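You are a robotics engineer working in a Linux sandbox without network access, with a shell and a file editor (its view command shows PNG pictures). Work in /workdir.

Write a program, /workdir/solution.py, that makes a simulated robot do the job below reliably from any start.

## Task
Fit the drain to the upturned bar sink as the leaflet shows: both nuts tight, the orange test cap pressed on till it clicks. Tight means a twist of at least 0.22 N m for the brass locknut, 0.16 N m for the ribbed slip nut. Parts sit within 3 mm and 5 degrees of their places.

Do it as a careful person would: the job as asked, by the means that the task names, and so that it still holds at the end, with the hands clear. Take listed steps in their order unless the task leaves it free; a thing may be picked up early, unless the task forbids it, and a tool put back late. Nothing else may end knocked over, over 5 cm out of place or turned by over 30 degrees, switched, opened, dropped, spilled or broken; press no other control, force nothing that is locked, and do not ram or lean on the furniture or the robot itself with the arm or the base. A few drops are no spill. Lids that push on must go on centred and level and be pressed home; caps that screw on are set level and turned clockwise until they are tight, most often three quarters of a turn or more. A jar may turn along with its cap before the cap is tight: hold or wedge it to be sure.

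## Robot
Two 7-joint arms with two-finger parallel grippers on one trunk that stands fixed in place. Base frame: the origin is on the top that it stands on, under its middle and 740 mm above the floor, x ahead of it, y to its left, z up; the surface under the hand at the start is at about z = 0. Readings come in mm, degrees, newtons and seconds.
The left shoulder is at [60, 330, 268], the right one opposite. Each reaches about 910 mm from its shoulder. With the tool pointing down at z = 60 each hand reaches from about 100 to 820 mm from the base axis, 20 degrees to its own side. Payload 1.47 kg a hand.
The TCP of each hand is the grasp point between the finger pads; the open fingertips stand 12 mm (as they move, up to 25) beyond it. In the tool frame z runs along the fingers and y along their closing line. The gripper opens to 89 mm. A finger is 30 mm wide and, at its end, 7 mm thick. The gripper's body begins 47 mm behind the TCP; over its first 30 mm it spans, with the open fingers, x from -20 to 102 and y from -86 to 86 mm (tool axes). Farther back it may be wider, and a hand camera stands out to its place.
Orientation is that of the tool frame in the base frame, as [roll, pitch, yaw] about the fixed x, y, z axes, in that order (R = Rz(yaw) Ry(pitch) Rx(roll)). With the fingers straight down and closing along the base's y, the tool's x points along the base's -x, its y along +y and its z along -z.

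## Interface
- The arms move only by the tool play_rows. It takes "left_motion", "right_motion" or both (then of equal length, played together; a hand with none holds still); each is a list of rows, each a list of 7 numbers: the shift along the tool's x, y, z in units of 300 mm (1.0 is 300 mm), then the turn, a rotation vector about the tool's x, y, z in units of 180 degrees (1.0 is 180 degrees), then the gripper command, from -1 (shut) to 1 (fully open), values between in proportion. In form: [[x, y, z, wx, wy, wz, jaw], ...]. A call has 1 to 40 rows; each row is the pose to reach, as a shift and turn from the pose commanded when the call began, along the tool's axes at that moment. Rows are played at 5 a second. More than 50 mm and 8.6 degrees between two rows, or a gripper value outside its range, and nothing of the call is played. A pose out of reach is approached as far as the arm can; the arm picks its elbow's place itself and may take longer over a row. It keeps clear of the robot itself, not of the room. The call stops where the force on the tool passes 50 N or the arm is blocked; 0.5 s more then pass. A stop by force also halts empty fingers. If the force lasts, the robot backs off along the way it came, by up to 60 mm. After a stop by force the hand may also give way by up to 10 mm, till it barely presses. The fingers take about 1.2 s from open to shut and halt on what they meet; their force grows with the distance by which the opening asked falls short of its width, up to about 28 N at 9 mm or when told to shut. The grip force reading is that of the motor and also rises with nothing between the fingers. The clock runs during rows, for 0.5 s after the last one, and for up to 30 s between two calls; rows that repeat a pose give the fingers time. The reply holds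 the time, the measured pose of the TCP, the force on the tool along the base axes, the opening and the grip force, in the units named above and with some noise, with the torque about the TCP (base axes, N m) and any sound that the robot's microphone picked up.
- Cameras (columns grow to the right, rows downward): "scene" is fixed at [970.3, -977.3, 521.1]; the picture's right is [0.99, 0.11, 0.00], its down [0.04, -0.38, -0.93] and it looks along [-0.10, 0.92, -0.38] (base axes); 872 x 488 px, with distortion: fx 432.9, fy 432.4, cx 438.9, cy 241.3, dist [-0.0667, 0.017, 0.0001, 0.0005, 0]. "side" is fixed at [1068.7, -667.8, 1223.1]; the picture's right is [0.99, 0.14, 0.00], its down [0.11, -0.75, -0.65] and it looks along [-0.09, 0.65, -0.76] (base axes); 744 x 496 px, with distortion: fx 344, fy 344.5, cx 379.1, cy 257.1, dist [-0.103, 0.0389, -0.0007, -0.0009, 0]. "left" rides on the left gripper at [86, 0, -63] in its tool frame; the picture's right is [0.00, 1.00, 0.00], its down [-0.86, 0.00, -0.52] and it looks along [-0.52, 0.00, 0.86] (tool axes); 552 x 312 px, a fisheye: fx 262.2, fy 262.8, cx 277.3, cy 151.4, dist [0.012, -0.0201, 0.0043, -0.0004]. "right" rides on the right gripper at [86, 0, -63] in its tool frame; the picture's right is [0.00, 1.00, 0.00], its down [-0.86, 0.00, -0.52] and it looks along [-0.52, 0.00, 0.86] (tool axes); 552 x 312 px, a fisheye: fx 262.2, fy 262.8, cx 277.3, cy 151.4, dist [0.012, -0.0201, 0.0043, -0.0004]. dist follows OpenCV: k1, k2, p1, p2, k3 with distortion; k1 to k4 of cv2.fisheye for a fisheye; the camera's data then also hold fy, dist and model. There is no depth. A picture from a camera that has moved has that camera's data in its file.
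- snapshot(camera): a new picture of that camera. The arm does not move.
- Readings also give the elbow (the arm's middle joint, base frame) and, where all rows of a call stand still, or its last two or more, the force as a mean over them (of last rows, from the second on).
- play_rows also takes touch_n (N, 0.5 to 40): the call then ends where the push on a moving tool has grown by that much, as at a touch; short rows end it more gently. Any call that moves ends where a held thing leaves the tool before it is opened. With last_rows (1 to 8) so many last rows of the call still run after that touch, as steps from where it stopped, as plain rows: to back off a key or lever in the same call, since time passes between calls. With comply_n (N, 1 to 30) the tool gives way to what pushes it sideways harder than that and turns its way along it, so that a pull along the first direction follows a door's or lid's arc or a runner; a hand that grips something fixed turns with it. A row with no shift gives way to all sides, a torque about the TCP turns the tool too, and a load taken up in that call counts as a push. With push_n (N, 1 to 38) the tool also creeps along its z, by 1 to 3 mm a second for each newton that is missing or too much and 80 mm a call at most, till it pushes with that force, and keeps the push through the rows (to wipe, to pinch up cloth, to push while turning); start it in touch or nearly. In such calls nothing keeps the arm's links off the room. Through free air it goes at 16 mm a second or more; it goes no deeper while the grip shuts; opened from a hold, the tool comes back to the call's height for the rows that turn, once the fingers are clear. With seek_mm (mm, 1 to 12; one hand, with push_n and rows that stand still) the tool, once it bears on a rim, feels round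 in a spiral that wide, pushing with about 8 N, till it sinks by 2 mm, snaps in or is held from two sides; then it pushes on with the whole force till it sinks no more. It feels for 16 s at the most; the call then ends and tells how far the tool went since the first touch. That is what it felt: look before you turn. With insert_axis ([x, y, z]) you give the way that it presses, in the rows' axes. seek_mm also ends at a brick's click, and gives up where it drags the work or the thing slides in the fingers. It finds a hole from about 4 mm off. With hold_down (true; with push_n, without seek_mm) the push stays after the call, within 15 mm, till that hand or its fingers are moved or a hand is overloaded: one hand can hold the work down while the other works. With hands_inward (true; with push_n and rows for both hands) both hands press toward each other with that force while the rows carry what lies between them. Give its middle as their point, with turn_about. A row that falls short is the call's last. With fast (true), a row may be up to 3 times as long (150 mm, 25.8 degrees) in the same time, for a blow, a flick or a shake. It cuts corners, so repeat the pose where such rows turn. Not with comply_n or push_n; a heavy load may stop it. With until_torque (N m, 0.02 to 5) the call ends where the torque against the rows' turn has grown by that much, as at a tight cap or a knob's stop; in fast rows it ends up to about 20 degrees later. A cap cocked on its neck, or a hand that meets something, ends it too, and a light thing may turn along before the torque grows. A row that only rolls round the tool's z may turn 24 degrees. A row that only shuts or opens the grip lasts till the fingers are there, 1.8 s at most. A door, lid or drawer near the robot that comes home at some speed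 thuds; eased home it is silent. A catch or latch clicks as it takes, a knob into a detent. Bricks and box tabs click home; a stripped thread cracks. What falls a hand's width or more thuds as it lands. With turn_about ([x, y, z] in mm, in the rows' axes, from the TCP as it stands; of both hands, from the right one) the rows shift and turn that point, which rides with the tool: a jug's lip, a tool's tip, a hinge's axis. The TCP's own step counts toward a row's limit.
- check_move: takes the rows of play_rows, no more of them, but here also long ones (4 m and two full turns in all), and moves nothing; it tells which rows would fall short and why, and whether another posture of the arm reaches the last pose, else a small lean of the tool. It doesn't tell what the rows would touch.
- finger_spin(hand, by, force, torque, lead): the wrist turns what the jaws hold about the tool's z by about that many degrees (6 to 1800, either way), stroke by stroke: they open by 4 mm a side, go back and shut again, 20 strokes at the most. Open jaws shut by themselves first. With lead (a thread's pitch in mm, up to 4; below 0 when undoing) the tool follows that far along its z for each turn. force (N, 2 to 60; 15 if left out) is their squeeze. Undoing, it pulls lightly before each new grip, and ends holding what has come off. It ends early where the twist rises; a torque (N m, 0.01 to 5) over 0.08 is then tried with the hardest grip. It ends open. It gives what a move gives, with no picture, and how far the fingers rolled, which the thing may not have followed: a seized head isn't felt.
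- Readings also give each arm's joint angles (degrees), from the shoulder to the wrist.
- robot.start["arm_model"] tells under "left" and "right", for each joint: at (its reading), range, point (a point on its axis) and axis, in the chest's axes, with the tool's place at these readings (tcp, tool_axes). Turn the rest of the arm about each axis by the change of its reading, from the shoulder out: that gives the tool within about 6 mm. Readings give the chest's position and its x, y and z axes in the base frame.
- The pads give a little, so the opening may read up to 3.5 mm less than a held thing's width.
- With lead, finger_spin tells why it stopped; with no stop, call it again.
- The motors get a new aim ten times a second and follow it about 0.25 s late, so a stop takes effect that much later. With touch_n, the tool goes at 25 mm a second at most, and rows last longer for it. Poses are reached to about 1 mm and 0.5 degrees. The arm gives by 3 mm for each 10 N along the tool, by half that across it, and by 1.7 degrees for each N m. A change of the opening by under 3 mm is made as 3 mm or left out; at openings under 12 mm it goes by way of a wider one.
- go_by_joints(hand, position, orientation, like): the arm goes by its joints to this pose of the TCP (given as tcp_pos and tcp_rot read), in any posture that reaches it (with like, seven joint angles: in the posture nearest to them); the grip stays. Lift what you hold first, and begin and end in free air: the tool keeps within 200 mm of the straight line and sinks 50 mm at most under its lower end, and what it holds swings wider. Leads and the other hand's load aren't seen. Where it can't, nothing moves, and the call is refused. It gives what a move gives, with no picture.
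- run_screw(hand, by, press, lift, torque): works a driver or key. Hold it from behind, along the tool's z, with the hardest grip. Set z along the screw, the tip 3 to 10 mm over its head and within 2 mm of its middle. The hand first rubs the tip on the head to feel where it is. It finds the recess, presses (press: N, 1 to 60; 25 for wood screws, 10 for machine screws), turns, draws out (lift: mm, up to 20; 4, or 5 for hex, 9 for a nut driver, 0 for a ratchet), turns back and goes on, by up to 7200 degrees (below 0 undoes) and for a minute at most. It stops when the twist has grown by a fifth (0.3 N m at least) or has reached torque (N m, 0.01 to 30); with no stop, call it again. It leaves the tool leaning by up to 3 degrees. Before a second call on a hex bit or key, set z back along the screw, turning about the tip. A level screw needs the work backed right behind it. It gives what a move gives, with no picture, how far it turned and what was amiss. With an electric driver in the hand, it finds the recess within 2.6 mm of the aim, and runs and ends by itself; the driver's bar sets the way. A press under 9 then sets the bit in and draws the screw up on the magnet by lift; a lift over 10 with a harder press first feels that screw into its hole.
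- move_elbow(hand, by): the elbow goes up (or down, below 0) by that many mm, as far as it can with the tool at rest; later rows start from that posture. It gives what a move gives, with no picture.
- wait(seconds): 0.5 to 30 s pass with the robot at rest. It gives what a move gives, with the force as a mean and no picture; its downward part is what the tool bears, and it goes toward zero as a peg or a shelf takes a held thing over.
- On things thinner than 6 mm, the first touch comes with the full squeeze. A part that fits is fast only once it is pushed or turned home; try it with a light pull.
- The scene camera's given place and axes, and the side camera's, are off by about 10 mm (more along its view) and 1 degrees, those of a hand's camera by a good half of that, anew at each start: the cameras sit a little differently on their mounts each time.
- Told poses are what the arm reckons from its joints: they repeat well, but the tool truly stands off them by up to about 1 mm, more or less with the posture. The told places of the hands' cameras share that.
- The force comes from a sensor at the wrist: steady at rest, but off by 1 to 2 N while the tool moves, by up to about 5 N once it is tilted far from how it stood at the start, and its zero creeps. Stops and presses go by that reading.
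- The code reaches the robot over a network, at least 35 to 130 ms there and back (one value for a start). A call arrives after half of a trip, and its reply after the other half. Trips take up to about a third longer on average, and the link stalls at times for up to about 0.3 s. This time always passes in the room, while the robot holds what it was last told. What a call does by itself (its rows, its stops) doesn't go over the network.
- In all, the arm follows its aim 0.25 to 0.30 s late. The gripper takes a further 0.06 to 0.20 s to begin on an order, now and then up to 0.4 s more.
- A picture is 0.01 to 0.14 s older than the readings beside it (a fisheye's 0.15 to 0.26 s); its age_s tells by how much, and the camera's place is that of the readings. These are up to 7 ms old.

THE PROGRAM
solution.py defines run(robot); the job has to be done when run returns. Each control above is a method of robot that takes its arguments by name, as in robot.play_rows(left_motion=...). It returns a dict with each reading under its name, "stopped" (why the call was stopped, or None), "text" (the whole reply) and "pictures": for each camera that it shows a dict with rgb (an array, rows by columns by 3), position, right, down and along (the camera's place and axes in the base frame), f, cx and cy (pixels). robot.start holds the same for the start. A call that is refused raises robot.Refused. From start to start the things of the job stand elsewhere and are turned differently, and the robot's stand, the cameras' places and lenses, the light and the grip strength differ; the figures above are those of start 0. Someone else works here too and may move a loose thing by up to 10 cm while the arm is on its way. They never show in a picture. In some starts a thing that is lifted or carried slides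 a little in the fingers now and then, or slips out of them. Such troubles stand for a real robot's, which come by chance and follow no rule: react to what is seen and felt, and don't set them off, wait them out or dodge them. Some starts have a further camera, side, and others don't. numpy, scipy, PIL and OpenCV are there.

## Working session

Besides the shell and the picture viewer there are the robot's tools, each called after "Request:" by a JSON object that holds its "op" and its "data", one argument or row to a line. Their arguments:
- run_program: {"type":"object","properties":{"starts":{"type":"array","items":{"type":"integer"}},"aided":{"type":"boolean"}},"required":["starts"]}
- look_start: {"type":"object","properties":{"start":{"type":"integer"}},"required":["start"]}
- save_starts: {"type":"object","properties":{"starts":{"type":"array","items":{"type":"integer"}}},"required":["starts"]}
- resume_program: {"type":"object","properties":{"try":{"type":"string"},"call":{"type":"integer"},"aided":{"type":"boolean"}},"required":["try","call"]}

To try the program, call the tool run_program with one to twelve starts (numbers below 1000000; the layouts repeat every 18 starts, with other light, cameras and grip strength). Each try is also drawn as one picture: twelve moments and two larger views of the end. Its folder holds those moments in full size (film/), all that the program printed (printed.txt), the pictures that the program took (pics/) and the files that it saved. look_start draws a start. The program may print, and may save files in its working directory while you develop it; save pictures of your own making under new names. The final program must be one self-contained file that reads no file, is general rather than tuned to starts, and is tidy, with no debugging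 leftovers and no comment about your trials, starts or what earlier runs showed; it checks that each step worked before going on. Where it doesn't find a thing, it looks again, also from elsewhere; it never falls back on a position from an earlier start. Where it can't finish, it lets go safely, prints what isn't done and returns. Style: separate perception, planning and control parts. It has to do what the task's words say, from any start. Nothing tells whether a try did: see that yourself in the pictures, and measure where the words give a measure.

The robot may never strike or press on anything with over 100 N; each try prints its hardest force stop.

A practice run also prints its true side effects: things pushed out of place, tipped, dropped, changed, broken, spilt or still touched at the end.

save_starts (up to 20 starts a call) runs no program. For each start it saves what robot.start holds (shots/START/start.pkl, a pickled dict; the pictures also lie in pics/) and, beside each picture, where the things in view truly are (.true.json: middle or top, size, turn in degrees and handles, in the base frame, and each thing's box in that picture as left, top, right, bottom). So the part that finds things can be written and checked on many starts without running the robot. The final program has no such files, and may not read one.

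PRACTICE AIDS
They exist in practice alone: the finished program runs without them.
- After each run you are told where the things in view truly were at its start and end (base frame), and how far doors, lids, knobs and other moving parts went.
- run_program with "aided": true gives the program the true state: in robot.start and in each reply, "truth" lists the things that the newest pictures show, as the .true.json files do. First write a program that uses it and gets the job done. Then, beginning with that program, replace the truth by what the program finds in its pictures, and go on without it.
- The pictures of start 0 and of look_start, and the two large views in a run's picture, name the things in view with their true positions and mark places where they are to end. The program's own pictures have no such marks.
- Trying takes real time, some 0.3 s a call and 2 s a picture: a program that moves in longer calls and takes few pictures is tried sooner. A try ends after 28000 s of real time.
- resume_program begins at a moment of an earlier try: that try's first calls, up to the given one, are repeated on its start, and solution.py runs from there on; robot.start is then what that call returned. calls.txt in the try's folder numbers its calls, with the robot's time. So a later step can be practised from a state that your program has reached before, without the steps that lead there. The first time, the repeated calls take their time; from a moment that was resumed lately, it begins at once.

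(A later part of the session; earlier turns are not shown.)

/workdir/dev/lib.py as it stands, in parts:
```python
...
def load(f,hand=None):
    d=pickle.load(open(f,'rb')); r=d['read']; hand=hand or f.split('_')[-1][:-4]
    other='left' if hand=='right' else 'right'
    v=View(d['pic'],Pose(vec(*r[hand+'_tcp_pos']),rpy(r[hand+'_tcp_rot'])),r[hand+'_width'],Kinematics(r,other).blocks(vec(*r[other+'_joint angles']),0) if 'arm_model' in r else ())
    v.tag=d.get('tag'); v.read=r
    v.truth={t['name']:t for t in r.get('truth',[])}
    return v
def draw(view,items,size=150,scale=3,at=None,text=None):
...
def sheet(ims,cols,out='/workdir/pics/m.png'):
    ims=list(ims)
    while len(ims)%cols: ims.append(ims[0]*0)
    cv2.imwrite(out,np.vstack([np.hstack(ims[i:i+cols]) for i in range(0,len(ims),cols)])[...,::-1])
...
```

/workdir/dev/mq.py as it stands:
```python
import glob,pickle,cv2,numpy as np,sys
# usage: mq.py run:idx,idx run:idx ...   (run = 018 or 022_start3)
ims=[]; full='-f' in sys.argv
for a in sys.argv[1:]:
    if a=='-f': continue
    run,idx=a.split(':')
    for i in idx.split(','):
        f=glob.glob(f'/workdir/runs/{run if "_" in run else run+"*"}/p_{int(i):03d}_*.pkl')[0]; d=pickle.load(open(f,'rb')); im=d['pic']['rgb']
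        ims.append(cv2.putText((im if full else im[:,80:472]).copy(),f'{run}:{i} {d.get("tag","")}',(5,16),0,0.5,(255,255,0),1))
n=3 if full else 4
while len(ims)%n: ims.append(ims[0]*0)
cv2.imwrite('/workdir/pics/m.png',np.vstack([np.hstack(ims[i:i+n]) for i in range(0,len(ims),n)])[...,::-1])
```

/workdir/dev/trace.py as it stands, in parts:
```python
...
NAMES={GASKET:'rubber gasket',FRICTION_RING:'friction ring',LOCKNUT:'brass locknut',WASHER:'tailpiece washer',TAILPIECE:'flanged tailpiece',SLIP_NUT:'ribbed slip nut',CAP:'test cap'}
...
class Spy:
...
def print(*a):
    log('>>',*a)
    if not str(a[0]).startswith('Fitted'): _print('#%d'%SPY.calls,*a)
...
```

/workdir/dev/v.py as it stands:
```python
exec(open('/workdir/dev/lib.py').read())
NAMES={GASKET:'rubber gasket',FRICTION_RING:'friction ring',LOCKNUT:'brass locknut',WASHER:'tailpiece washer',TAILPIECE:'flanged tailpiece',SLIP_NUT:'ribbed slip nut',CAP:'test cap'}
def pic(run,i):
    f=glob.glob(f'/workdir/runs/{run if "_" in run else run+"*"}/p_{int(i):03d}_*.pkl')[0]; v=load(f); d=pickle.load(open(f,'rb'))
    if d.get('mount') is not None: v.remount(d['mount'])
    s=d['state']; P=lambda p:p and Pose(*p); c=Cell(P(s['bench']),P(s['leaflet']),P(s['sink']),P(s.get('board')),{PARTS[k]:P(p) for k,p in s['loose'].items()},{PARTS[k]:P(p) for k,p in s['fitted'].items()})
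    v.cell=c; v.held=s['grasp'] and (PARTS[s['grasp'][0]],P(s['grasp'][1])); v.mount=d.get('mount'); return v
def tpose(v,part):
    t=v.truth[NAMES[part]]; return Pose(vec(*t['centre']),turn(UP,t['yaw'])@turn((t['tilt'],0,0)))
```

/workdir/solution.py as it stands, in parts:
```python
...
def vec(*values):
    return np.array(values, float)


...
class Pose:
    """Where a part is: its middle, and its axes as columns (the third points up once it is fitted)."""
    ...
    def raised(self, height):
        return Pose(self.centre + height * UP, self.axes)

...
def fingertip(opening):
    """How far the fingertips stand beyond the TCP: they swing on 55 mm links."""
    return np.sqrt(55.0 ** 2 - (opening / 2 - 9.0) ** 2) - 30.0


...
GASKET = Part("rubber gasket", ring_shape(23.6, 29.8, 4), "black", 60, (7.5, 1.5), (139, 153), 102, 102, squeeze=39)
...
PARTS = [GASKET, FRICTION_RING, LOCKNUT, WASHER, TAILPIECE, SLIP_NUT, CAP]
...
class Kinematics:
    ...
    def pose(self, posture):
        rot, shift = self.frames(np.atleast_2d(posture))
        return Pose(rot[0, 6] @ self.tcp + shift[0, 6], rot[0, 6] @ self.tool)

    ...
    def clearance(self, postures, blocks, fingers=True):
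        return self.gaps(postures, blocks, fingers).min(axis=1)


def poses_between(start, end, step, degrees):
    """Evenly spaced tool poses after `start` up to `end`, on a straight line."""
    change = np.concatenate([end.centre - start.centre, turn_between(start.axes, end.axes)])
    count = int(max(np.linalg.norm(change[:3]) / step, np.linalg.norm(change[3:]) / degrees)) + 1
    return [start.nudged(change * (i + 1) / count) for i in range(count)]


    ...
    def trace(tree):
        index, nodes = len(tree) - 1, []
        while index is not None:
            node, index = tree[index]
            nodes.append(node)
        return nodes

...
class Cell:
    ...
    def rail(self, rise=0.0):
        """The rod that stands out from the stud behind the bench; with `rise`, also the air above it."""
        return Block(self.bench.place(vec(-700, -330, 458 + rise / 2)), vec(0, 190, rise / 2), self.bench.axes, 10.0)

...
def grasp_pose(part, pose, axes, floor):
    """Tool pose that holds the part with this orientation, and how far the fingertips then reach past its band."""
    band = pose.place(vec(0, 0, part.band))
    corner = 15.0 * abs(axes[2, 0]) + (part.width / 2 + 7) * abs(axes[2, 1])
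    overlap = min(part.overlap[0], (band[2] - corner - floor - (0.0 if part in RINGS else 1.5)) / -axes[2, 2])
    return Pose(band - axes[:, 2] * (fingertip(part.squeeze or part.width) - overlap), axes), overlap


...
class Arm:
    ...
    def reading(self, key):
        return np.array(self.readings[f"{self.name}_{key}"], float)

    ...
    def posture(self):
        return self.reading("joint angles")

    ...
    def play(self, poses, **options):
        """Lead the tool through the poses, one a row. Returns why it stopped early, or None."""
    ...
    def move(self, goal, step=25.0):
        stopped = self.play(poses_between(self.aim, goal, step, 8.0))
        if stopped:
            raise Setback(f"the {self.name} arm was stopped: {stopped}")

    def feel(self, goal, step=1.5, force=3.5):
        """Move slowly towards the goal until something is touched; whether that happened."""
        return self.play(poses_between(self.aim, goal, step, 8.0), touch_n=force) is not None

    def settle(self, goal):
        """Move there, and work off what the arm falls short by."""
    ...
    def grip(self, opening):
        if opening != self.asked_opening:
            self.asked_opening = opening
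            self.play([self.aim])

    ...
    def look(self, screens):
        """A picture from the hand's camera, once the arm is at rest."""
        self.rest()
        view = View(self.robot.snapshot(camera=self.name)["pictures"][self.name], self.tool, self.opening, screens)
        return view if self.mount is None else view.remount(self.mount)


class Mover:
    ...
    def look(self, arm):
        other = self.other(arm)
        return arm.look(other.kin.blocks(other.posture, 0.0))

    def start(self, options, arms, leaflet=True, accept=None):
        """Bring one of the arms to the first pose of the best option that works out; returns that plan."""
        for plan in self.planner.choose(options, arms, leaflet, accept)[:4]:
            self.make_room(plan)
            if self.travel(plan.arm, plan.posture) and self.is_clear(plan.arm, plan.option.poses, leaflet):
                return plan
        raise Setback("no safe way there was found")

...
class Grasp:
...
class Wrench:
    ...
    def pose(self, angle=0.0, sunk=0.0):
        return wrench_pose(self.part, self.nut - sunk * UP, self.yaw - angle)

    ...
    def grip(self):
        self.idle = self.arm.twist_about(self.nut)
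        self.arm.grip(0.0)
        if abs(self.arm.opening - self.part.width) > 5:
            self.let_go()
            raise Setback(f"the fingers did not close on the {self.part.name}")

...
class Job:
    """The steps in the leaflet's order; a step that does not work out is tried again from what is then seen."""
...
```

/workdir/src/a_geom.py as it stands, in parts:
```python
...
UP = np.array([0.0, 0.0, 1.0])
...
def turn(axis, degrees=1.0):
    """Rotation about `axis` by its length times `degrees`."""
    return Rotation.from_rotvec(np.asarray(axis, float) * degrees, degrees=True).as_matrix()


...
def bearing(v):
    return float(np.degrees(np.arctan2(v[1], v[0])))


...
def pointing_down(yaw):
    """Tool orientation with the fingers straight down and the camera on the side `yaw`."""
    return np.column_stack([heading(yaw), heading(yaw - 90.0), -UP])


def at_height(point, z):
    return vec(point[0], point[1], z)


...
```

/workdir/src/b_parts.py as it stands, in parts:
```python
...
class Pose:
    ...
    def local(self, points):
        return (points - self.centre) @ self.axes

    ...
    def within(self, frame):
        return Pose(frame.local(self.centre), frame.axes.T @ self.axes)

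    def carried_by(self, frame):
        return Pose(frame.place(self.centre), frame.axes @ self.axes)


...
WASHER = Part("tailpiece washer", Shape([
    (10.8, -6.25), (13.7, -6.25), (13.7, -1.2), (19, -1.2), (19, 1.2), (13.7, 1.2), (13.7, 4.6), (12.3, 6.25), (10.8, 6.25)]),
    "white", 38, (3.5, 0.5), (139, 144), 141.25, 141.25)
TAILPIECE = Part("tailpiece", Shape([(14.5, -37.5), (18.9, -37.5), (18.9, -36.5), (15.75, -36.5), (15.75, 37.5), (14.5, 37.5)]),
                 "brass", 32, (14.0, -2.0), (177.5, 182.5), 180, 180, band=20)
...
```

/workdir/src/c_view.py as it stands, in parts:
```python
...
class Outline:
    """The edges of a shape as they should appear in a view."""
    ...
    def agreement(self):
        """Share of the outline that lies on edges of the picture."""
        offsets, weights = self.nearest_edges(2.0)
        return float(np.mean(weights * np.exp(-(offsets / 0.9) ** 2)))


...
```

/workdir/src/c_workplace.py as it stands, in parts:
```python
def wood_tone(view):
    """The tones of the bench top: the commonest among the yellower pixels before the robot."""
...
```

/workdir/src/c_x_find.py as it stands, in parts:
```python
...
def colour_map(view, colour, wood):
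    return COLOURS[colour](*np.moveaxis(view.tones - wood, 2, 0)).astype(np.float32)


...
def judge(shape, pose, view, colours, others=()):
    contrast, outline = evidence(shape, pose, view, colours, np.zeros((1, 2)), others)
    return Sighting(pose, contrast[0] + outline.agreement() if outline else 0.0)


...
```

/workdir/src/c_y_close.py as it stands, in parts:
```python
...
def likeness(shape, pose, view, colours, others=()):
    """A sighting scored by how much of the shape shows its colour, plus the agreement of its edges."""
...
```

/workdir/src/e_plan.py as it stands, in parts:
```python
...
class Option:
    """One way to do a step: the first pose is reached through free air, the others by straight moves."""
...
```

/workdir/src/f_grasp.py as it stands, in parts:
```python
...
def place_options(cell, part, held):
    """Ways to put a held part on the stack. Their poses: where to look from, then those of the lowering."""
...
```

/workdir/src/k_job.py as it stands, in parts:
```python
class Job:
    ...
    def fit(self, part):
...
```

```bash
cd /workdir; cat dev/x3.py | head -8 | cut -c1-220; cat > dev/res.py <<'E'
# res.py RUN PIC body.py : solution.py that restores the job's state as it was at picture PIC; prints the call to resume at
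import sys,glob,pickle,re,base64
run,n,body=sys.argv[1],int(sys.argv[2]),sys.argv[3]
fs=sorted(glob.glob(f'/workdir/runs/{run}/p_*.pkl'))[:n]; mounts={}
for f in fs:
    d=pickle.load(open(f,'rb')); mounts[f.split('_')[-1][:-4]]=d['mount']
keep={k:d['read'][k] for k in ('arm_model','chest position','chest axes')}
calls=[l.split()[0] for l in open(f'/workdir/runs/{run}/calls.txt') if 'snapshot' in l]
src=''.join(open(f).read() for f in sorted(glob.glob('/workdir/src/[a-y]_*.py')))+open('/workdir/dev/trace.py').read()
src+='\nSAVED=pickle.loads(__import__("base64").b64decode(%r))\n'%base64.b64encode(pickle.dumps((keep,mounts,d['state'],d['read'].get('truth',[]))))+'''
def restore(robot):
    keep,mounts,s,truth=SAVED; robot.start.update(keep); global SPY
    SPY=Spy(robot); SPY.T={**{t['name']:t for t in truth},**SPY.T}; job=SPY.job=Job(SPY); c=job.cell; P=lambda p:p and Pose(*p)
    c.bench,c.leaflet,c.sink,c.board=(P(s[k]) for k in ('bench','leaflet','sink','board')); c.loose={PARTS[k]:P(p) for k,p in s['loose'].items()}; c.fitted={PARTS[k]:P(p) for k,p in s['fitted'].items()}
    c.unhooked=True; c.rail_passed=job.mover.left.kin.clearance(job.mover.left.posture[None],[c.rail(300.0)])[0]>20
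    for a in job.mover.arms: a.mount=mounts.get(a.name)
    a=getattr(job.mover,%r)
    if s['grasp']: p=PARTS[s['grasp'][0]]; job.fitter.grasp=Grasp(p,a,P(s['grasp'][1]),a.tool,a.opening); a.asked_opening=p.squeeze
    return job,a
def tr(p):
    t=SPY.T[NAMES.get(p,p)]; return '%%s t%%s y%%s'%%(t['centre'],t['tilt'],t['yaw'])
def run(robot): go(*restore(robot))
'''%fs[-1].split('_')[-1][:-4]+open(body).read()
open('/workdir/solution.py','w').write(src); print('call',calls[n-1])
E
cat > /tmp/b.py <<'E'
def go(job,a):
    c,m,f=job.cell,job.mover,job.fitter; pose=c.loose[GASKET]; axes=a.tool.axes
    tool,_=grasp_pose(GASKET,pose,axes,9.0); band=pose.centre
    for w,ov in ((39,7.5),(39,7.5),(56,4),(52,4),(48,4),(44,4),(52,6)):
        a.grip(75); at=Pose(band-axes[:,2]*(fingertip(60)-ov if w!=39 else fingertip(39)-ov),axes)
        a.settle(at.raised(15)); a.settle(at); a.grip(w); r0=(a.opening,float(a.reading('finger_force')))
        s=a.play(poses_between(a.aim,a.aim.raised(25),8,8)); m.look(a)
        _print(w,ov,r0,s and s[:60],a.opening,a.reading('finger_force'),tr(GASKET))
        a.feel(at,step=3); a.grip(75); a.move(at.raised(30)); m.look(a); band=vec(*SPY.T['rubber gasket']['centre'])+(pose.centre-vec(569,-235,23))
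E
python dev/res.py 027_start43 12 /tmp/b.py
```

```text
def tip(w): return 12+np.sqrt(55**2-(35.5-(89-w)/2)**2)-42
def run(robot):
    b=Bot(robot); T=b.T; h='right'; S=vec(492,37,0)
    p0,R=b.pose(h); p0[2]=39
    b.grip(h,70); b.move(h,p0,R); b.grip(h,40); b.wait(h,'grip')
    b.move(h,at_height(p0,60),R,step=8); b.wait(h,'lift'); b.snap(h); print(b.T['rubber gasket'])
    b.move(h,at_height(p0,200),R); b.wait(h,'lift'); b.snap(h); print(b.T['rubber gasket'])
    R=pointing_down(60)
call 83
```

Request:
{"op": "resume_program", "data": {
  "try": "027_start43",
  "call": 83,
  "aided": true
}}

```text
start 43: the program ran to its end; ended at 220 s after 110 calls; force stops 0; side effects: none; picture: runs/028_start43/film.png
truly, at the start (base frame, mm): upturned bar sink middle [516.0, 9.0, 70.0], turned 91.0 degrees; rubber gasket middle [569.0, -235.0, 23.0], turned 101.0 degrees; friction ring middle [504.0, -320.0, 22.0], turned 101.0 degrees; tailpiece washer middle [349.0, 229.0, 6.0], turned 169.0 degrees; flanged tailpiece middle [426.0, 484.0, 17.0], turned 168.0 degrees; brass locknut middle [412.0, -267.0, 27.0], turned 101.0 degrees; ribbed slip nut middle [606.0, 267.0, 13.0], turned 97.0 degrees; test cap middle [632.0, 356.0, 10.0], turned 92.0 degrees; leaflet middle [212.0, -58.0, 133.0], turned 84.0 degrees; ring board middle [497.0, -285.0, 11.0], turned 101.0 degrees; pipe board middle [490.0, 360.0, 15.0], turned 90.0 degrees
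truly, at the end (base frame, mm): upturned bar sink middle [516.0, 9.0, 70.0], turned 91.0 degrees; rubber gasket middle [561.0, -239.0, 23.0], turned 105.0 degrees; friction ring middle [503.0, -320.0, 22.0], turned 101.0 degrees; tailpiece washer middle [349.0, 229.0, 6.0], turned 169.0 degrees; flanged tailpiece middle [426.0, 484.0, 17.0], turned 168.0 degrees; brass locknut middle [411.0, -267.0, 27.0], turned 101.0 degrees; ribbed slip nut middle [606.0, 267.0, 13.0], turned 97.0 degrees; test cap middle [632.0, 356.0, 10.0], turned 92.0 degrees; ring board middle [496.0, -285.0, 11.0], turned 101.0 degrees; leaflet middle [212.0, -58.0, 133.0], turned 84.0 degrees; pipe board middle [490.0, 360.0, 15.0], turned 90.0 degrees
39 7.5 (40.7, 1.6) stopped in row 1 (right hand): the held thing left the tool; 39.1 2.0 [568.0, -236.0, 28.0] t0 y101.0
39 7.5 (39.9, 1.5) None 39.5 1.3 [567.0, -236.0, 48.0] t0 y101.0
56 4 (55.5, 1.0) None 55.1 0.1 [566.0, -237.0, 23.0] t0 y104.0
52 4 (50.5, 0.7) None 52.4 0.0 [565.0, -237.0, 23.0] t0 y104.0
48 4 (47.1, 1.3) None 47.1 0.8 [565.0, -237.0, 46.0] t0 y104.0
44 4 (44.8, 1.8) None 44.1 0.1 [562.0, -239.0, 23.0] t0 y105.0
52 6 (52.4, 0.4) None 52.1 0.0 [561.0, -239.0, 23.0] t0 y105.0
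```

```bash
cd /workdir; cat > /tmp/b.py <<'E'
MODE=90
def go(job,a):
    c,m,f=job.cell,job.mover,job.fitter; t=SPY.T['rubber gasket']; ax=(turn(UP,t['yaw'])@turn((t['tilt'],0,0)))[:,2]
    _print(tr(GASKET),bearing(ax),c.sink.centre,tr('upturned bar sink'))
    tip=fingertip(50); opts=[Option(0,[Pose(at_height(c.sink.centre,z+tip),pointing_down(bearing(ax)+90+MODE+k)) for z in (185,145,103)]) for k in (0,180)]
    plan=m.start(opts,m.arms); a=plan.arm; above,near,down=plan.option.poses; a.grip(50); a.settle(near); a.move(near.raised(-20)); f0=a.force; out=[]
    for i in range(16):
        a.move(a.aim.raised(-1.5)); F=a.force-f0; out.append('%.1f:%s'%(a.tool.centre[2]-tip,F.round().astype(int)))
        if F[2]>32: break
    _print(' '.join(out)); a.move(above); a.grip(75); m.look(a); _print(tr(GASKET),tr('upturned bar sink'))
E
python dev/res.py 027_start41 15 /tmp/b.py
```

```text
call 111
```

Request:
{"op": "resume_program", "data": {
  "try": "027_start41",
  "call": 111,
  "aided": true
}}

```text
start 41: the program ran to its end; ended at 178 s after 30 calls; force stops 0; side effects: none; picture: runs/029_start41/film.png
truly, at the start (base frame, mm): upturned bar sink middle [512.0, 29.0, 70.0], turned 161.0 degrees; rubber gasket middle [559.0, -259.0, 23.0], turned 82.0 degrees; friction ring middle [470.0, -317.0, 22.0], turned 82.0 degrees; tailpiece washer middle [386.0, 319.0, 11.0], turned 130.0 degrees; flanged tailpiece middle [549.0, 218.0, 17.0], turned -5.0 degrees; brass locknut middle [401.0, -237.0, 27.0], turned 82.0 degrees; ribbed slip nut middle [635.0, 463.0, 9.0], turned 164.0 degrees; test cap middle [467.0, 263.0, 16.0], turned -70.0 degrees; leaflet middle [192.0, 26.0, 133.0], turned 89.0 degrees; ring board middle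 [475.0, -283.0, 11.0], turned 82.0 degrees; pipe board middle [490.0, 360.0, 15.0], turned 90.0 degrees
truly, at the end (base frame, mm): upturned bar sink middle [512.0, 29.0, 70.0], turned 161.0 degrees; rubber gasket middle [512.0, 28.0, 102.0], turned 62.0 degrees; friction ring middle [470.0, -317.0, 22.0], turned 82.0 degrees; tailpiece washer middle [386.0, 319.0, 11.0], turned 130.0 degrees; flanged tailpiece middle [549.0, 218.0, 17.0], turned -5.0 degrees; brass locknut middle [401.0, -237.0, 27.0], turned 82.0 degrees; ribbed slip nut middle [635.0, 463.0, 9.0], turned 164.0 degrees; test cap middle [467.0, 263.0, 16.0], turned -70.0 degrees; leaflet middle [193.0, 26.0, 133.0], turned 89.0 degrees; ring board middle [475.0, -283.0, 11.0], turned 82.0 degrees; pipe board middle [490.0, 360.0, 15.0], turned 90.0 degrees
[513.0, 30.0, 112.0] t20 y62.0 -28.00000000000001 [512.   29.8 140. ] [512.0, 29.0, 70.0] t0 y161.0
123.8:[0 0 1] 122.3:[-1 -1  1] 121.1:[0 0 2] 119.9:[-1  0  3] 116.8:[0 0 0] 115.9:[0 0 0] 114.2:[0 0 0] 112.7:[0 0 0] 111.3:[0 0 0] 109.9:[0 0 0] 108.2:[0 0 0] 107.0:[0 0 0] 105.0:[0 0 0] 104.2:[0 0 0] 104.1:[-1 -1  4] 104.1:[-2  0  5]
[512.0, 28.0, 102.0] t0 y62.0 [512.0, 29.0, 70.0] t0 y161.0
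```

```bash
cd /workdir; python dev/res.py 027_start40 15 /tmp/b.py
```

```text
call 83
```

Request:
{"op": "resume_program", "data": {
  "try": "027_start40",
  "call": 83,
  "aided": true
}}

```text
start 40: the program crashed; ended at 127 s after 24 calls; force stops 0; side effects: none; picture: runs/030_start40/film.png
truly, at the start (base frame, mm): upturned bar sink middle [420.0, 36.0, 70.0], turned 51.0 degrees; rubber gasket middle [280.0, -229.0, 23.0], turned 45.0 degrees; friction ring middle [174.0, -221.0, 22.0], turned 45.0 degrees; tailpiece washer middle [680.0, 70.0, 6.0], turned -172.0 degrees; flanged tailpiece middle [476.0, 290.0, 17.0], turned -126.0 degrees; brass locknut middle [168.0, -115.0, 27.0], turned 45.0 degrees; ribbed slip nut middle [718.0, 267.0, 15.0], turned -118.0 degrees; test cap middle [588.0, 177.0, 19.0], turned 101.0 degrees; leaflet middle [281.0, 324.0, 133.0], turned 46.0 degrees; ring board middle [199.0, -196.0, 11.0], turned 45.0 degrees
truly, at the end (base frame, mm): upturned bar sink middle [419.0, 36.0, 70.0], turned 51.0 degrees; rubber gasket middle [419.0, 36.0, 110.0], turned -180.0 degrees; friction ring middle [174.0, -221.0, 22.0], turned 45.0 degrees; tailpiece washer middle [680.0, 70.0, 6.0], turned -172.0 degrees; flanged tailpiece middle [476.0, 290.0, 17.0], turned -126.0 degrees; brass locknut middle [168.0, -115.0, 27.0], turned 45.0 degrees; ribbed slip nut middle [718.0, 267.0, 15.0], turned -118.0 degrees; test cap middle [588.0, 177.0, 19.0], turned 101.0 degrees; leaflet middle [281.0, 324.0, 133.0], turned 46.0 degrees; pipe board middle [618.0, 230.0, 15.0], turned 47.0 degrees; ring board middle [199.0, -196.0, 11.0], turned 45.0 degrees
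[419.0, 35.0, 112.0] t18 y177.0 87.00000000000001 [420.2  35.3 140. ] [420.0, 36.0, 70.0] t0 y51.0
123.1:[0 0 0] 122.3:[0 0 0] 121.4:[0 0 3] 120.2:[1 0 2] 118.6:[2 0 2] 117.6:[ 3 -1  2] 116.7:[2 1 5] 116.4:[2 2 8] 116.1:[1 2 9] 115.8:[ 0  3 11] 115.5:[-1  4 14] 115.2:[-2  4 16] 115.1:[-1  4 17] 114.4:[-2  5 20] 113.7:[-2  7 22] 113.4:[-4  8 25]
Traceback (most recent call last):
  File "solution.py", line 2229, in run
    def run(robot): go(*restore(robot))
                    ~~^^^^^^^^^^^^^^^^^
  File "solution.py", line 2239, in go
    _print(' '.join(out)); a.move(above); a.grip(75); m.look(a); _print(tr(GASKET),tr('upturned bar sink'))
                           ~~~~~~^^^^^^^
  File "solution.py", line 1485, in move
    raise Setback(f"the {self.name} arm was stopped: {stopped}")
<run_path>.Setback: the left arm was stopped: stopped in row 3 (left hand): the held thing left the tool; the commanded pose is now the measured one
```

```bash
cd /workdir; cat > /tmp/b.py <<'E'
def go(job,a):
    c,m,f=job.cell,job.mover,job.fitter; pose=c.loose[GASKET]; base=a.tool.axes; band=pose.centre; off=pose.centre-vec(569,-235,23)
    for k,(ang,w,side) in enumerate(((0,0,1),(45,0,-1),(-40,0,1),(0,0,-1))):
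        axes=turn(UP,ang)@base; a.grip(24); at=Pose(band-axes[:,2]*(fingertip(12)-1.4)+side*24*axes[:,1],axes)
        a.move(at.raised(20)); a.settle(at.raised(10)); t=a.feel(at.within(at.raised(10)).carried_by(a.aim),step=3); z=a.tool.centre[2]-at.centre[2]; a.grip(w); r0=(a.opening,float(a.reading('finger_force')))
        s=a.play(poses_between(a.aim,a.aim.raised(60),8,8)); m.look(a)
        _print(ang,t,'%.1f'%z,r0,s and s[:60],a.opening,a.reading('finger_force'),tr(GASKET),a.tool.local(vec(*SPY.T['rubber gasket']['centre'])))
        if k==3: break
        a.move(at.raised(5)); a.feel(at,step=3); a.grip(24); a.move(at.raised(30)); m.look(a); band=vec(*SPY.T['rubber gasket']['centre'])+off
    held=Pose(a.tool.local(vec(*SPY.T['rubber gasket']['centre'])+off),a.tool.axes.T)
    plan=m.start(place_options(c,GASKET,held),[a]); m.look(a); _,over,near,down=plan.option.poses; a.move(over); a.settle(near); t=a.feel(down); m.look(a); _print(t,a.tool.centre,tr(GASKET))
    a.grip(24); m.look(a); _print(tr(GASKET)); a.move(over); m.look(a); _print(tr(GASKET))
E
python dev/res.py 027_start43 12 /tmp/b.py
```

```text
call 83
```

Request:
{"op": "resume_program", "data": {
  "try": "027_start43",
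  "call": 83,
  "aided": true
}}

```text
start 43: the program ran to its end; ended at 193 s after 73 calls; force stops 0; side effects: none; picture: runs/031_start43/film.png
truly, at the start (base frame, mm): upturned bar sink middle [516.0, 9.0, 70.0], turned 91.0 degrees; rubber gasket middle [569.0, -235.0, 23.0], turned 101.0 degrees; friction ring middle [504.0, -320.0, 22.0], turned 101.0 degrees; tailpiece washer middle [349.0, 229.0, 6.0], turned 169.0 degrees; flanged tailpiece middle [426.0, 484.0, 17.0], turned 168.0 degrees; brass locknut middle [412.0, -267.0, 27.0], turned 101.0 degrees; ribbed slip nut middle [606.0, 267.0, 13.0], turned 97.0 degrees; test cap middle [632.0, 356.0, 10.0], turned 92.0 degrees; leaflet middle [212.0, -58.0, 133.0], turned 84.0 degrees; ring board middle [497.0, -285.0, 11.0], turned 101.0 degrees; pipe board middle [490.0, 360.0, 15.0], turned 90.0 degrees
truly, at the end (base frame, mm): upturned bar sink middle [516.0, 9.0, 70.0], turned 91.0 degrees; rubber gasket middle [517.0, 10.0, 102.0], turned -89.0 degrees; friction ring middle [504.0, -320.0, 22.0], turned 101.0 degrees; tailpiece washer middle [349.0, 229.0, 6.0], turned 169.0 degrees; flanged tailpiece middle [426.0, 484.0, 17.0], turned 168.0 degrees; brass locknut middle [412.0, -267.0, 27.0], turned 101.0 degrees; ribbed slip nut middle [606.0, 267.0, 13.0], turned 97.0 degrees; test cap middle [632.0, 356.0, 10.0], turned 92.0 degrees; leaflet middle [212.0, -58.0, 133.0], turned 84.0 degrees; ring board middle [497.0, -285.0, 11.0], turned 101.0 degrees; pipe board middle [490.0, 360.0, 15.0], turned 90.0 degrees
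0 False -0.3 (11.0, 28.2) None 11.0 27.5 [568.0, -235.0, 83.0] t0 y103.0 [  0.4 -24.4  23.4]
45 False 0.2 (11.0, 27.5) None 11.0 27.7 [567.0, -235.0, 83.0] t0 y101.0 [ 0.4 24.3 23.9]
-40 False 0.7 (11.0, 28.1) None 11.0 27.9 [567.0, -235.0, 83.0] t0 y101.0 [ -0.5 -24.8  24.2]
0 False 0.2 (11.0, 28.0) None 11.0 28.0 [566.0, -234.0, 83.0] t0 y102.0 [ 0.3 24.2 23.7]
True [492.    9.3 165.2] [517.0, 9.0, 142.0] t1 y-89.0
[517.0, 10.0, 102.0] t0 y-89.0
[517.0, 10.0, 102.0] t0 y-89.0
```

```bash
cd /workdir; cat > /tmp/b.py <<'E'
def go(job,a):
    c,m,f=job.cell,job.mover,job.fitter; t=SPY.T['rubber gasket']; ax=(turn(UP,t['yaw'])@turn((t['tilt'],0,0)))[:,2]
    tip=fingertip(44); opts=[Option(0,[Pose(at_height(c.sink.centre,z+tip),pointing_down(bearing(ax)+90+k)) for z in (185,145,103)]) for k in (0,180)]
    plan=m.start(opts,m.arms); a=plan.arm; above,near,down=plan.option.poses; a.grip(44); a.settle(near); a.move(near.raised(-18)); f0=a.force; out=[a.opening]
    for i in range(16):
        a.move(a.aim.raised(-1.5)); F=a.force-f0; out.append('%.1f:%s'%(a.tool.centre[2]-tip,F.round().astype(int)))
        if F[2]>14: break
    _print(*out); m.look(a); _print(tr(GASKET)); _print(a.play(poses_between(a.aim,above,10,8))); a.grip(75); m.look(a); _print(tr(GASKET),tr('upturned bar sink'))
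E
python dev/res.py 027_start40 15 /tmp/b.py
```

```text
call 83
```

Request:
{"op": "resume_program", "data": {
  "try": "027_start40",
  "call": 83,
  "aided": true
}}

```text
start 40: the program crashed; ended at 123 s after 21 calls; force stops 0; side effects: bar sink is still touched; picture: runs/032_start40/film.png
truly, at the start (base frame, mm): upturned bar sink middle [420.0, 36.0, 70.0], turned 51.0 degrees; rubber gasket middle [280.0, -229.0, 23.0], turned 45.0 degrees; friction ring middle [174.0, -221.0, 22.0], turned 45.0 degrees; tailpiece washer middle [680.0, 70.0, 6.0], turned -172.0 degrees; flanged tailpiece middle [476.0, 290.0, 17.0], turned -126.0 degrees; brass locknut middle [168.0, -115.0, 27.0], turned 45.0 degrees; ribbed slip nut middle [718.0, 267.0, 15.0], turned -118.0 degrees; test cap middle [588.0, 177.0, 19.0], turned 101.0 degrees; leaflet middle [281.0, 324.0, 133.0], turned 46.0 degrees; ring board middle [199.0, -196.0, 11.0], turned 45.0 degrees
truly, at the end (base frame, mm): upturned bar sink middle [420.0, 36.0, 70.0], turned 51.0 degrees; rubber gasket middle [421.0, 36.0, 102.0], turned 177.0 degrees; friction ring middle [174.0, -221.0, 22.0], turned 45.0 degrees; tailpiece washer middle [680.0, 70.0, 6.0], turned -172.0 degrees; flanged tailpiece middle [476.0, 290.0, 17.0], turned -126.0 degrees; brass locknut middle [168.0, -115.0, 27.0], turned 45.0 degrees; ribbed slip nut middle [718.0, 267.0, 15.0], turned -118.0 degrees; test cap middle [588.0, 177.0, 19.0], turned 101.0 degrees; pipe board middle [618.0, 230.0, 15.0], turned 47.0 degrees; leaflet middle [281.0, 324.0, 133.0], turned 46.0 degrees; ring board middle [199.0, -196.0, 11.0], turned 45.0 degrees
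Traceback (most recent call last):
  File "solution.py", line 2229, in run
    def run(robot): go(*restore(robot))
                    ~~^^^^^^^^^^^^^^^^^
  File "solution.py", line 2235, in go
    a.move(a.aim.raised(-1.5)); F=a.force-f0; out.append('%.1f:%s'%(a.tool.centre[2]-tip,F.round().astype(int)))
    ~~~~~~^^^^^^^^^^^^^^^^^^^^
  File "solution.py", line 1485, in move
    raise Setback(f"the {self.name} arm was stopped: {stopped}")
<run_path>.Setback: the left arm was stopped: stopped in row 1 (left hand): the held thing left the tool; the commanded pose is now the measured one
```

```bash
cd /workdir; grep -E " p(27|28|29|30|31) " runs/027_start38/log.txt | cut -c1-175 | awk 'NR<11 || NR>24' | head -24; echo; grep -E " p(45|46|47|48) " runs/027_start43/log.txt | cut -c1-175|head -14; python dev/mq.py 027_start43:47,48,62,63 027_start44:33,34,36,50
```

```text
#190 p27 250s sight_held locknut from [ 0.1 -0.  17.3] ax-0.1 to [-0.1 -0.8 17.7] t179.8 y-113 s=1.82 ax-0.2 | err [-0.1 -0.3  0.2] t0 
#193 p27 256s start right c2/0 q[45 32  2 73 -1 74 47] [494.4 122.3 134.7] t179.8 y0 
#195 p28 257s sight_held locknut from [-0.1 -0.8 17.7] ax-0.2 to [ 0.8  0.1 17.1] t179.8 y-113 s=1.76 ax-0.1 | err [1.1 0.3 0.2] t0 
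#195 p28 257s sight_stack [494.1 123.2 140. ] t0.0 y69 s=0.63| err [0.1 0.2 0. ] t0 y-21.0 
#202 p28 268s feel True right [493.4 123.1 142.4] F[-0.5 -0.5  0.1] w57.1 short 8.1 
#205 p28 271s feel True right [494.5 123.5 143.7] F[ 0.  -0.4 -0.9] w57.1 short 9.4 
#208 p28 274s feel True right [492.9 122.5 142.4] F[ 0.2 -0.3  0.2] w57.1 short 8.1 
#211 p28 277s feel True right [493.7 123.7 144.5] F[ 0.  -1.  -0.1] w57.1 short 10.2 
#214 p28 280s feel True right [492.9 122.6 142.2] F[-0.2 -0.6  0.3] w57.1 short 7.9 
#217 p28 283s feel True right [493.2 123.7 144.6] F[ 0.3 -1.4 -0.4] w57.1 short 10.3 
#258 p28 325s >> Setback: the locknut did not go on.
#261 p29 327s sight_held locknut from [ 0.8  0.1 17.1] ax-0.1 to [ 0.9  0.5 23.1] t179.7 y-113 s=1.77 ax-0.3 | err [ 0.6  0.8 -0.1] t0 
#262 p29 328s start right c0/0 q[45 32  2 72 -1 75 47] [493.2 123.7 140.1] t179.7 y0 
#264 p30 330s sight_held locknut from [ 0.9  0.5 23.1] ax-0.3 to [ 1.   0.5 23. ] t179.7 y-113 s=1.79 ax-0.2 | err [ 1.4  0.6 -0.2] t0 
#264 p30 330s sight_stack [493.1 121.4 140. ] t0.0 y69 s=0.61| err [ 1.1 -0.6  0. ] t0 y-21.0 
#268 p30 338s feel True right [492.2 122.  143.1] F[-0.2 -0.8  0.1] w57.1 short 3.1 
#268 p30 338s lower True 
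#272 p31 342s sight_stack [493.1 121.6 140. ] t0.0 y69 s=0.60| err [ 1.1 -0.4  0. ] t0 y-21.0 
#272 p31 342s sight_on_stack locknut [493.1 121.6 120.4] t0.3 y112 s=1.63| err [ 1.1 -0.4  0.4] t0 y-158.0 
#274 p31 349s start right c2/0 q[  45   33    2   62   -1   85 -133] [493.1 121.6 138.9] t180.0 y-120 

#334 p45 483s sight_again tailpiece washer [347.8 229.5   6.2] t0.0 y0 s=1.24| err [-1.2  0.5  0.2] t0 y169.0 
#334 p45 483s look_closer [347.9 229.6   6.2] t0.0 y0 
#334 p45 483s nearby_grasp opt c0 [347.9 229.6  26.8] t180.0 y-178 
#339 p45 492s feel False right [347.4 230.   26.9] F[-0.4  0.4  0.2] w52.8 short 0.3 
#344 p46 498s sight_held tailpiece washer from [-0.5 -0.  20.7] ax0.1 to [-0.3  0.2 21. ] t179.6 y-178 s=1.11 ax0.4 | err [1.2 0.1 0.6] t0 
#349 p46 505s start right c3/0 q[ 74  25 -45  92  19  70 -35] [514.4  12.  160. ] t179.6 y60 
#351 p47 506s sight_held tailpiece washer from [-0.3  0.2 21. ] ax0.4 to [-5.2 -0.4 25. ] t178.2 y-178 s=1.35 ax1.8 | err [-3.8 -0.6  4.8] t0 
#351 p47 506s sight_stack [515.   12.3 140. ] t0.0 y1 s=0.65| err [-1.   1.3  0. ] t0 y90.0 
#358 p47 515s feel True right [517.9  16.6 166.7] F[-0.6  0.1  0.6] w36.9 short 2.8 
#358 p47 515s lower True 
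#362 p48 519s sight_stack [515.   12.4 140. ] t0.0 y1 s=0.45| err [-1.   1.4  0. ] t0 y90.0 
#362 p48 519s sight_on_stack tailpiece washer [514.8  12.6 140.5] t1.1 y-122 s=1.34| err [-2.2 -2.4 -4.5] t14 y45.0 
#362 p48 519s >> Fitted: tailpiece washer.
#364 p48 526s start left c22/4 q[-109  -16  136  141  -49   63  147] [423.7 437.3  27.2] t121.7 y84 
```

View /workdir/pics/m.png

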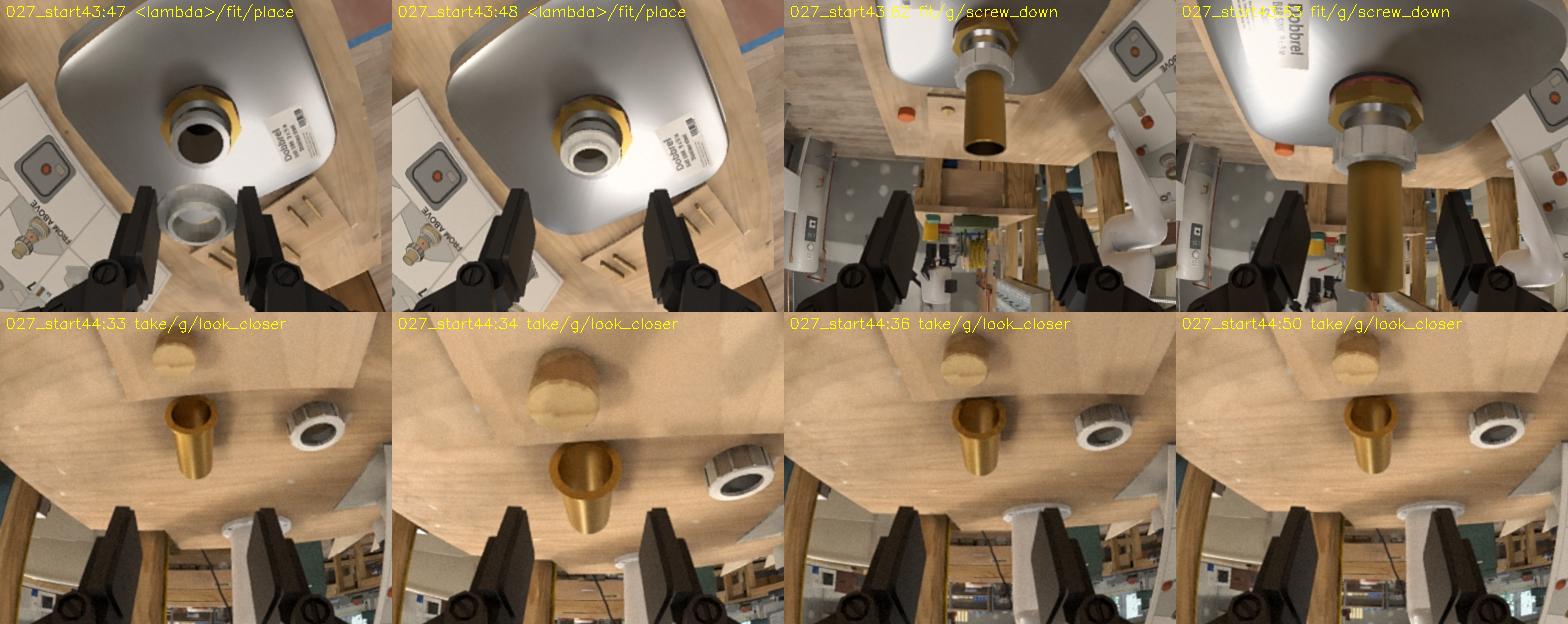

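```bash
cd /workdir; cat > dev/h3.py <<'E'
exec(open('/workdir/dev/v.py').read())
for run in ('027_start43','027_start44','027_start46'):
    T={'left':[],'right':[]}
    for f in sorted(glob.glob(f'/workdir/runs/{run}/p_*.pkl')):
        v=load(f); T[f.split('_')[-1][:-4]].append((*wood_tone(v),int(f.split('_')[-2])))
    for h,t in T.items():
        t=np.array(t); m=np.median(t[:,:3],0); print(run,h,m,'p10-90',np.percentile(t[:,:3]-m,10,0),np.percentile(t[:,:3]-m,90,0),'odd',[(int(x[3]),(x[:3]-m).round(2).tolist()) for x in t if np.abs(x[:2]-m[:2]).max()>0.1][:4])
ims=[]
for run,i,p in [('027_start43',46,WASHER),('027_start43',47,WASHER),('027_start43',48,WASHER),('027_start44',33,TAILPIECE),('027_start44',34,TAILPIECE),('027_start39',34,TAILPIECE)]:
    v=pic(run,i); t=tpose(v,p); t2=fit(p.shape,t,[v],(1,1,0.3,1,1,1)); col=colour_map(v,p.colour,wood_tone(v))
    print(run,i,t2.centre-t.centre,'%.2f %.2f %.2f'%(likeness(p.shape,t2,v,col).score,judge(p.shape,t2,v,col).score,Outline(p.shape,t2,v).agreement()))
    ims.append(draw(v,[(p.shape,t2)],size=120,scale=4))
sheet(ims,3)
E
python dev/h3.py
```

```text
027_start43 left [0.18 0.22 5.05] p10-90 [-0.01 -0.02 -0.04] [0.   0.01 0.09] odd []
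027_start43 right [0.19 0.26 5.01] p10-90 [-0.01 -0.03 -0.07] [0.01 0.02 0.07] odd [(63, [-0.11, -0.16, -0.24])]
027_start44 left [0.2  0.27 5.09] p10-90 [-0.01 -0.02 -0.06] [0.01 0.01 0.05] odd []
027_start44 right [0.17 0.23 5.01] p10-90 [-0.01 -0.01 -0.09] [0.02 0.03 0.07] odd []
027_start46 left [0.16 0.21 5.21] p10-90 [-0.01 -0.02 -0.06] [0.01 0.01 0.07] odd []
027_start46 right [0.19 0.22 5.21] p10-90 [-0.   -0.01 -0.05] [0.01 0.02 0.05] odd []
027_start43 46 [-1.62  0.3  -0.16] 1.10 0.96 0.49
027_start43 47 [-0.7   1.36 -0.13] 1.43 0.82 0.44
027_start43 48 [-0.89  0.56 -0.03] 1.36 0.65 0.36
027_start44 33 [ 0.47 -0.22 -0.09] 1.15 0.93 0.34
027_start44 34 [ 0.67 -0.14 -0.2 ] 0.92 0.63 0.32
027_start39 34 [ 0.24 -0.21 -0.01] 1.02 0.90 0.23
```

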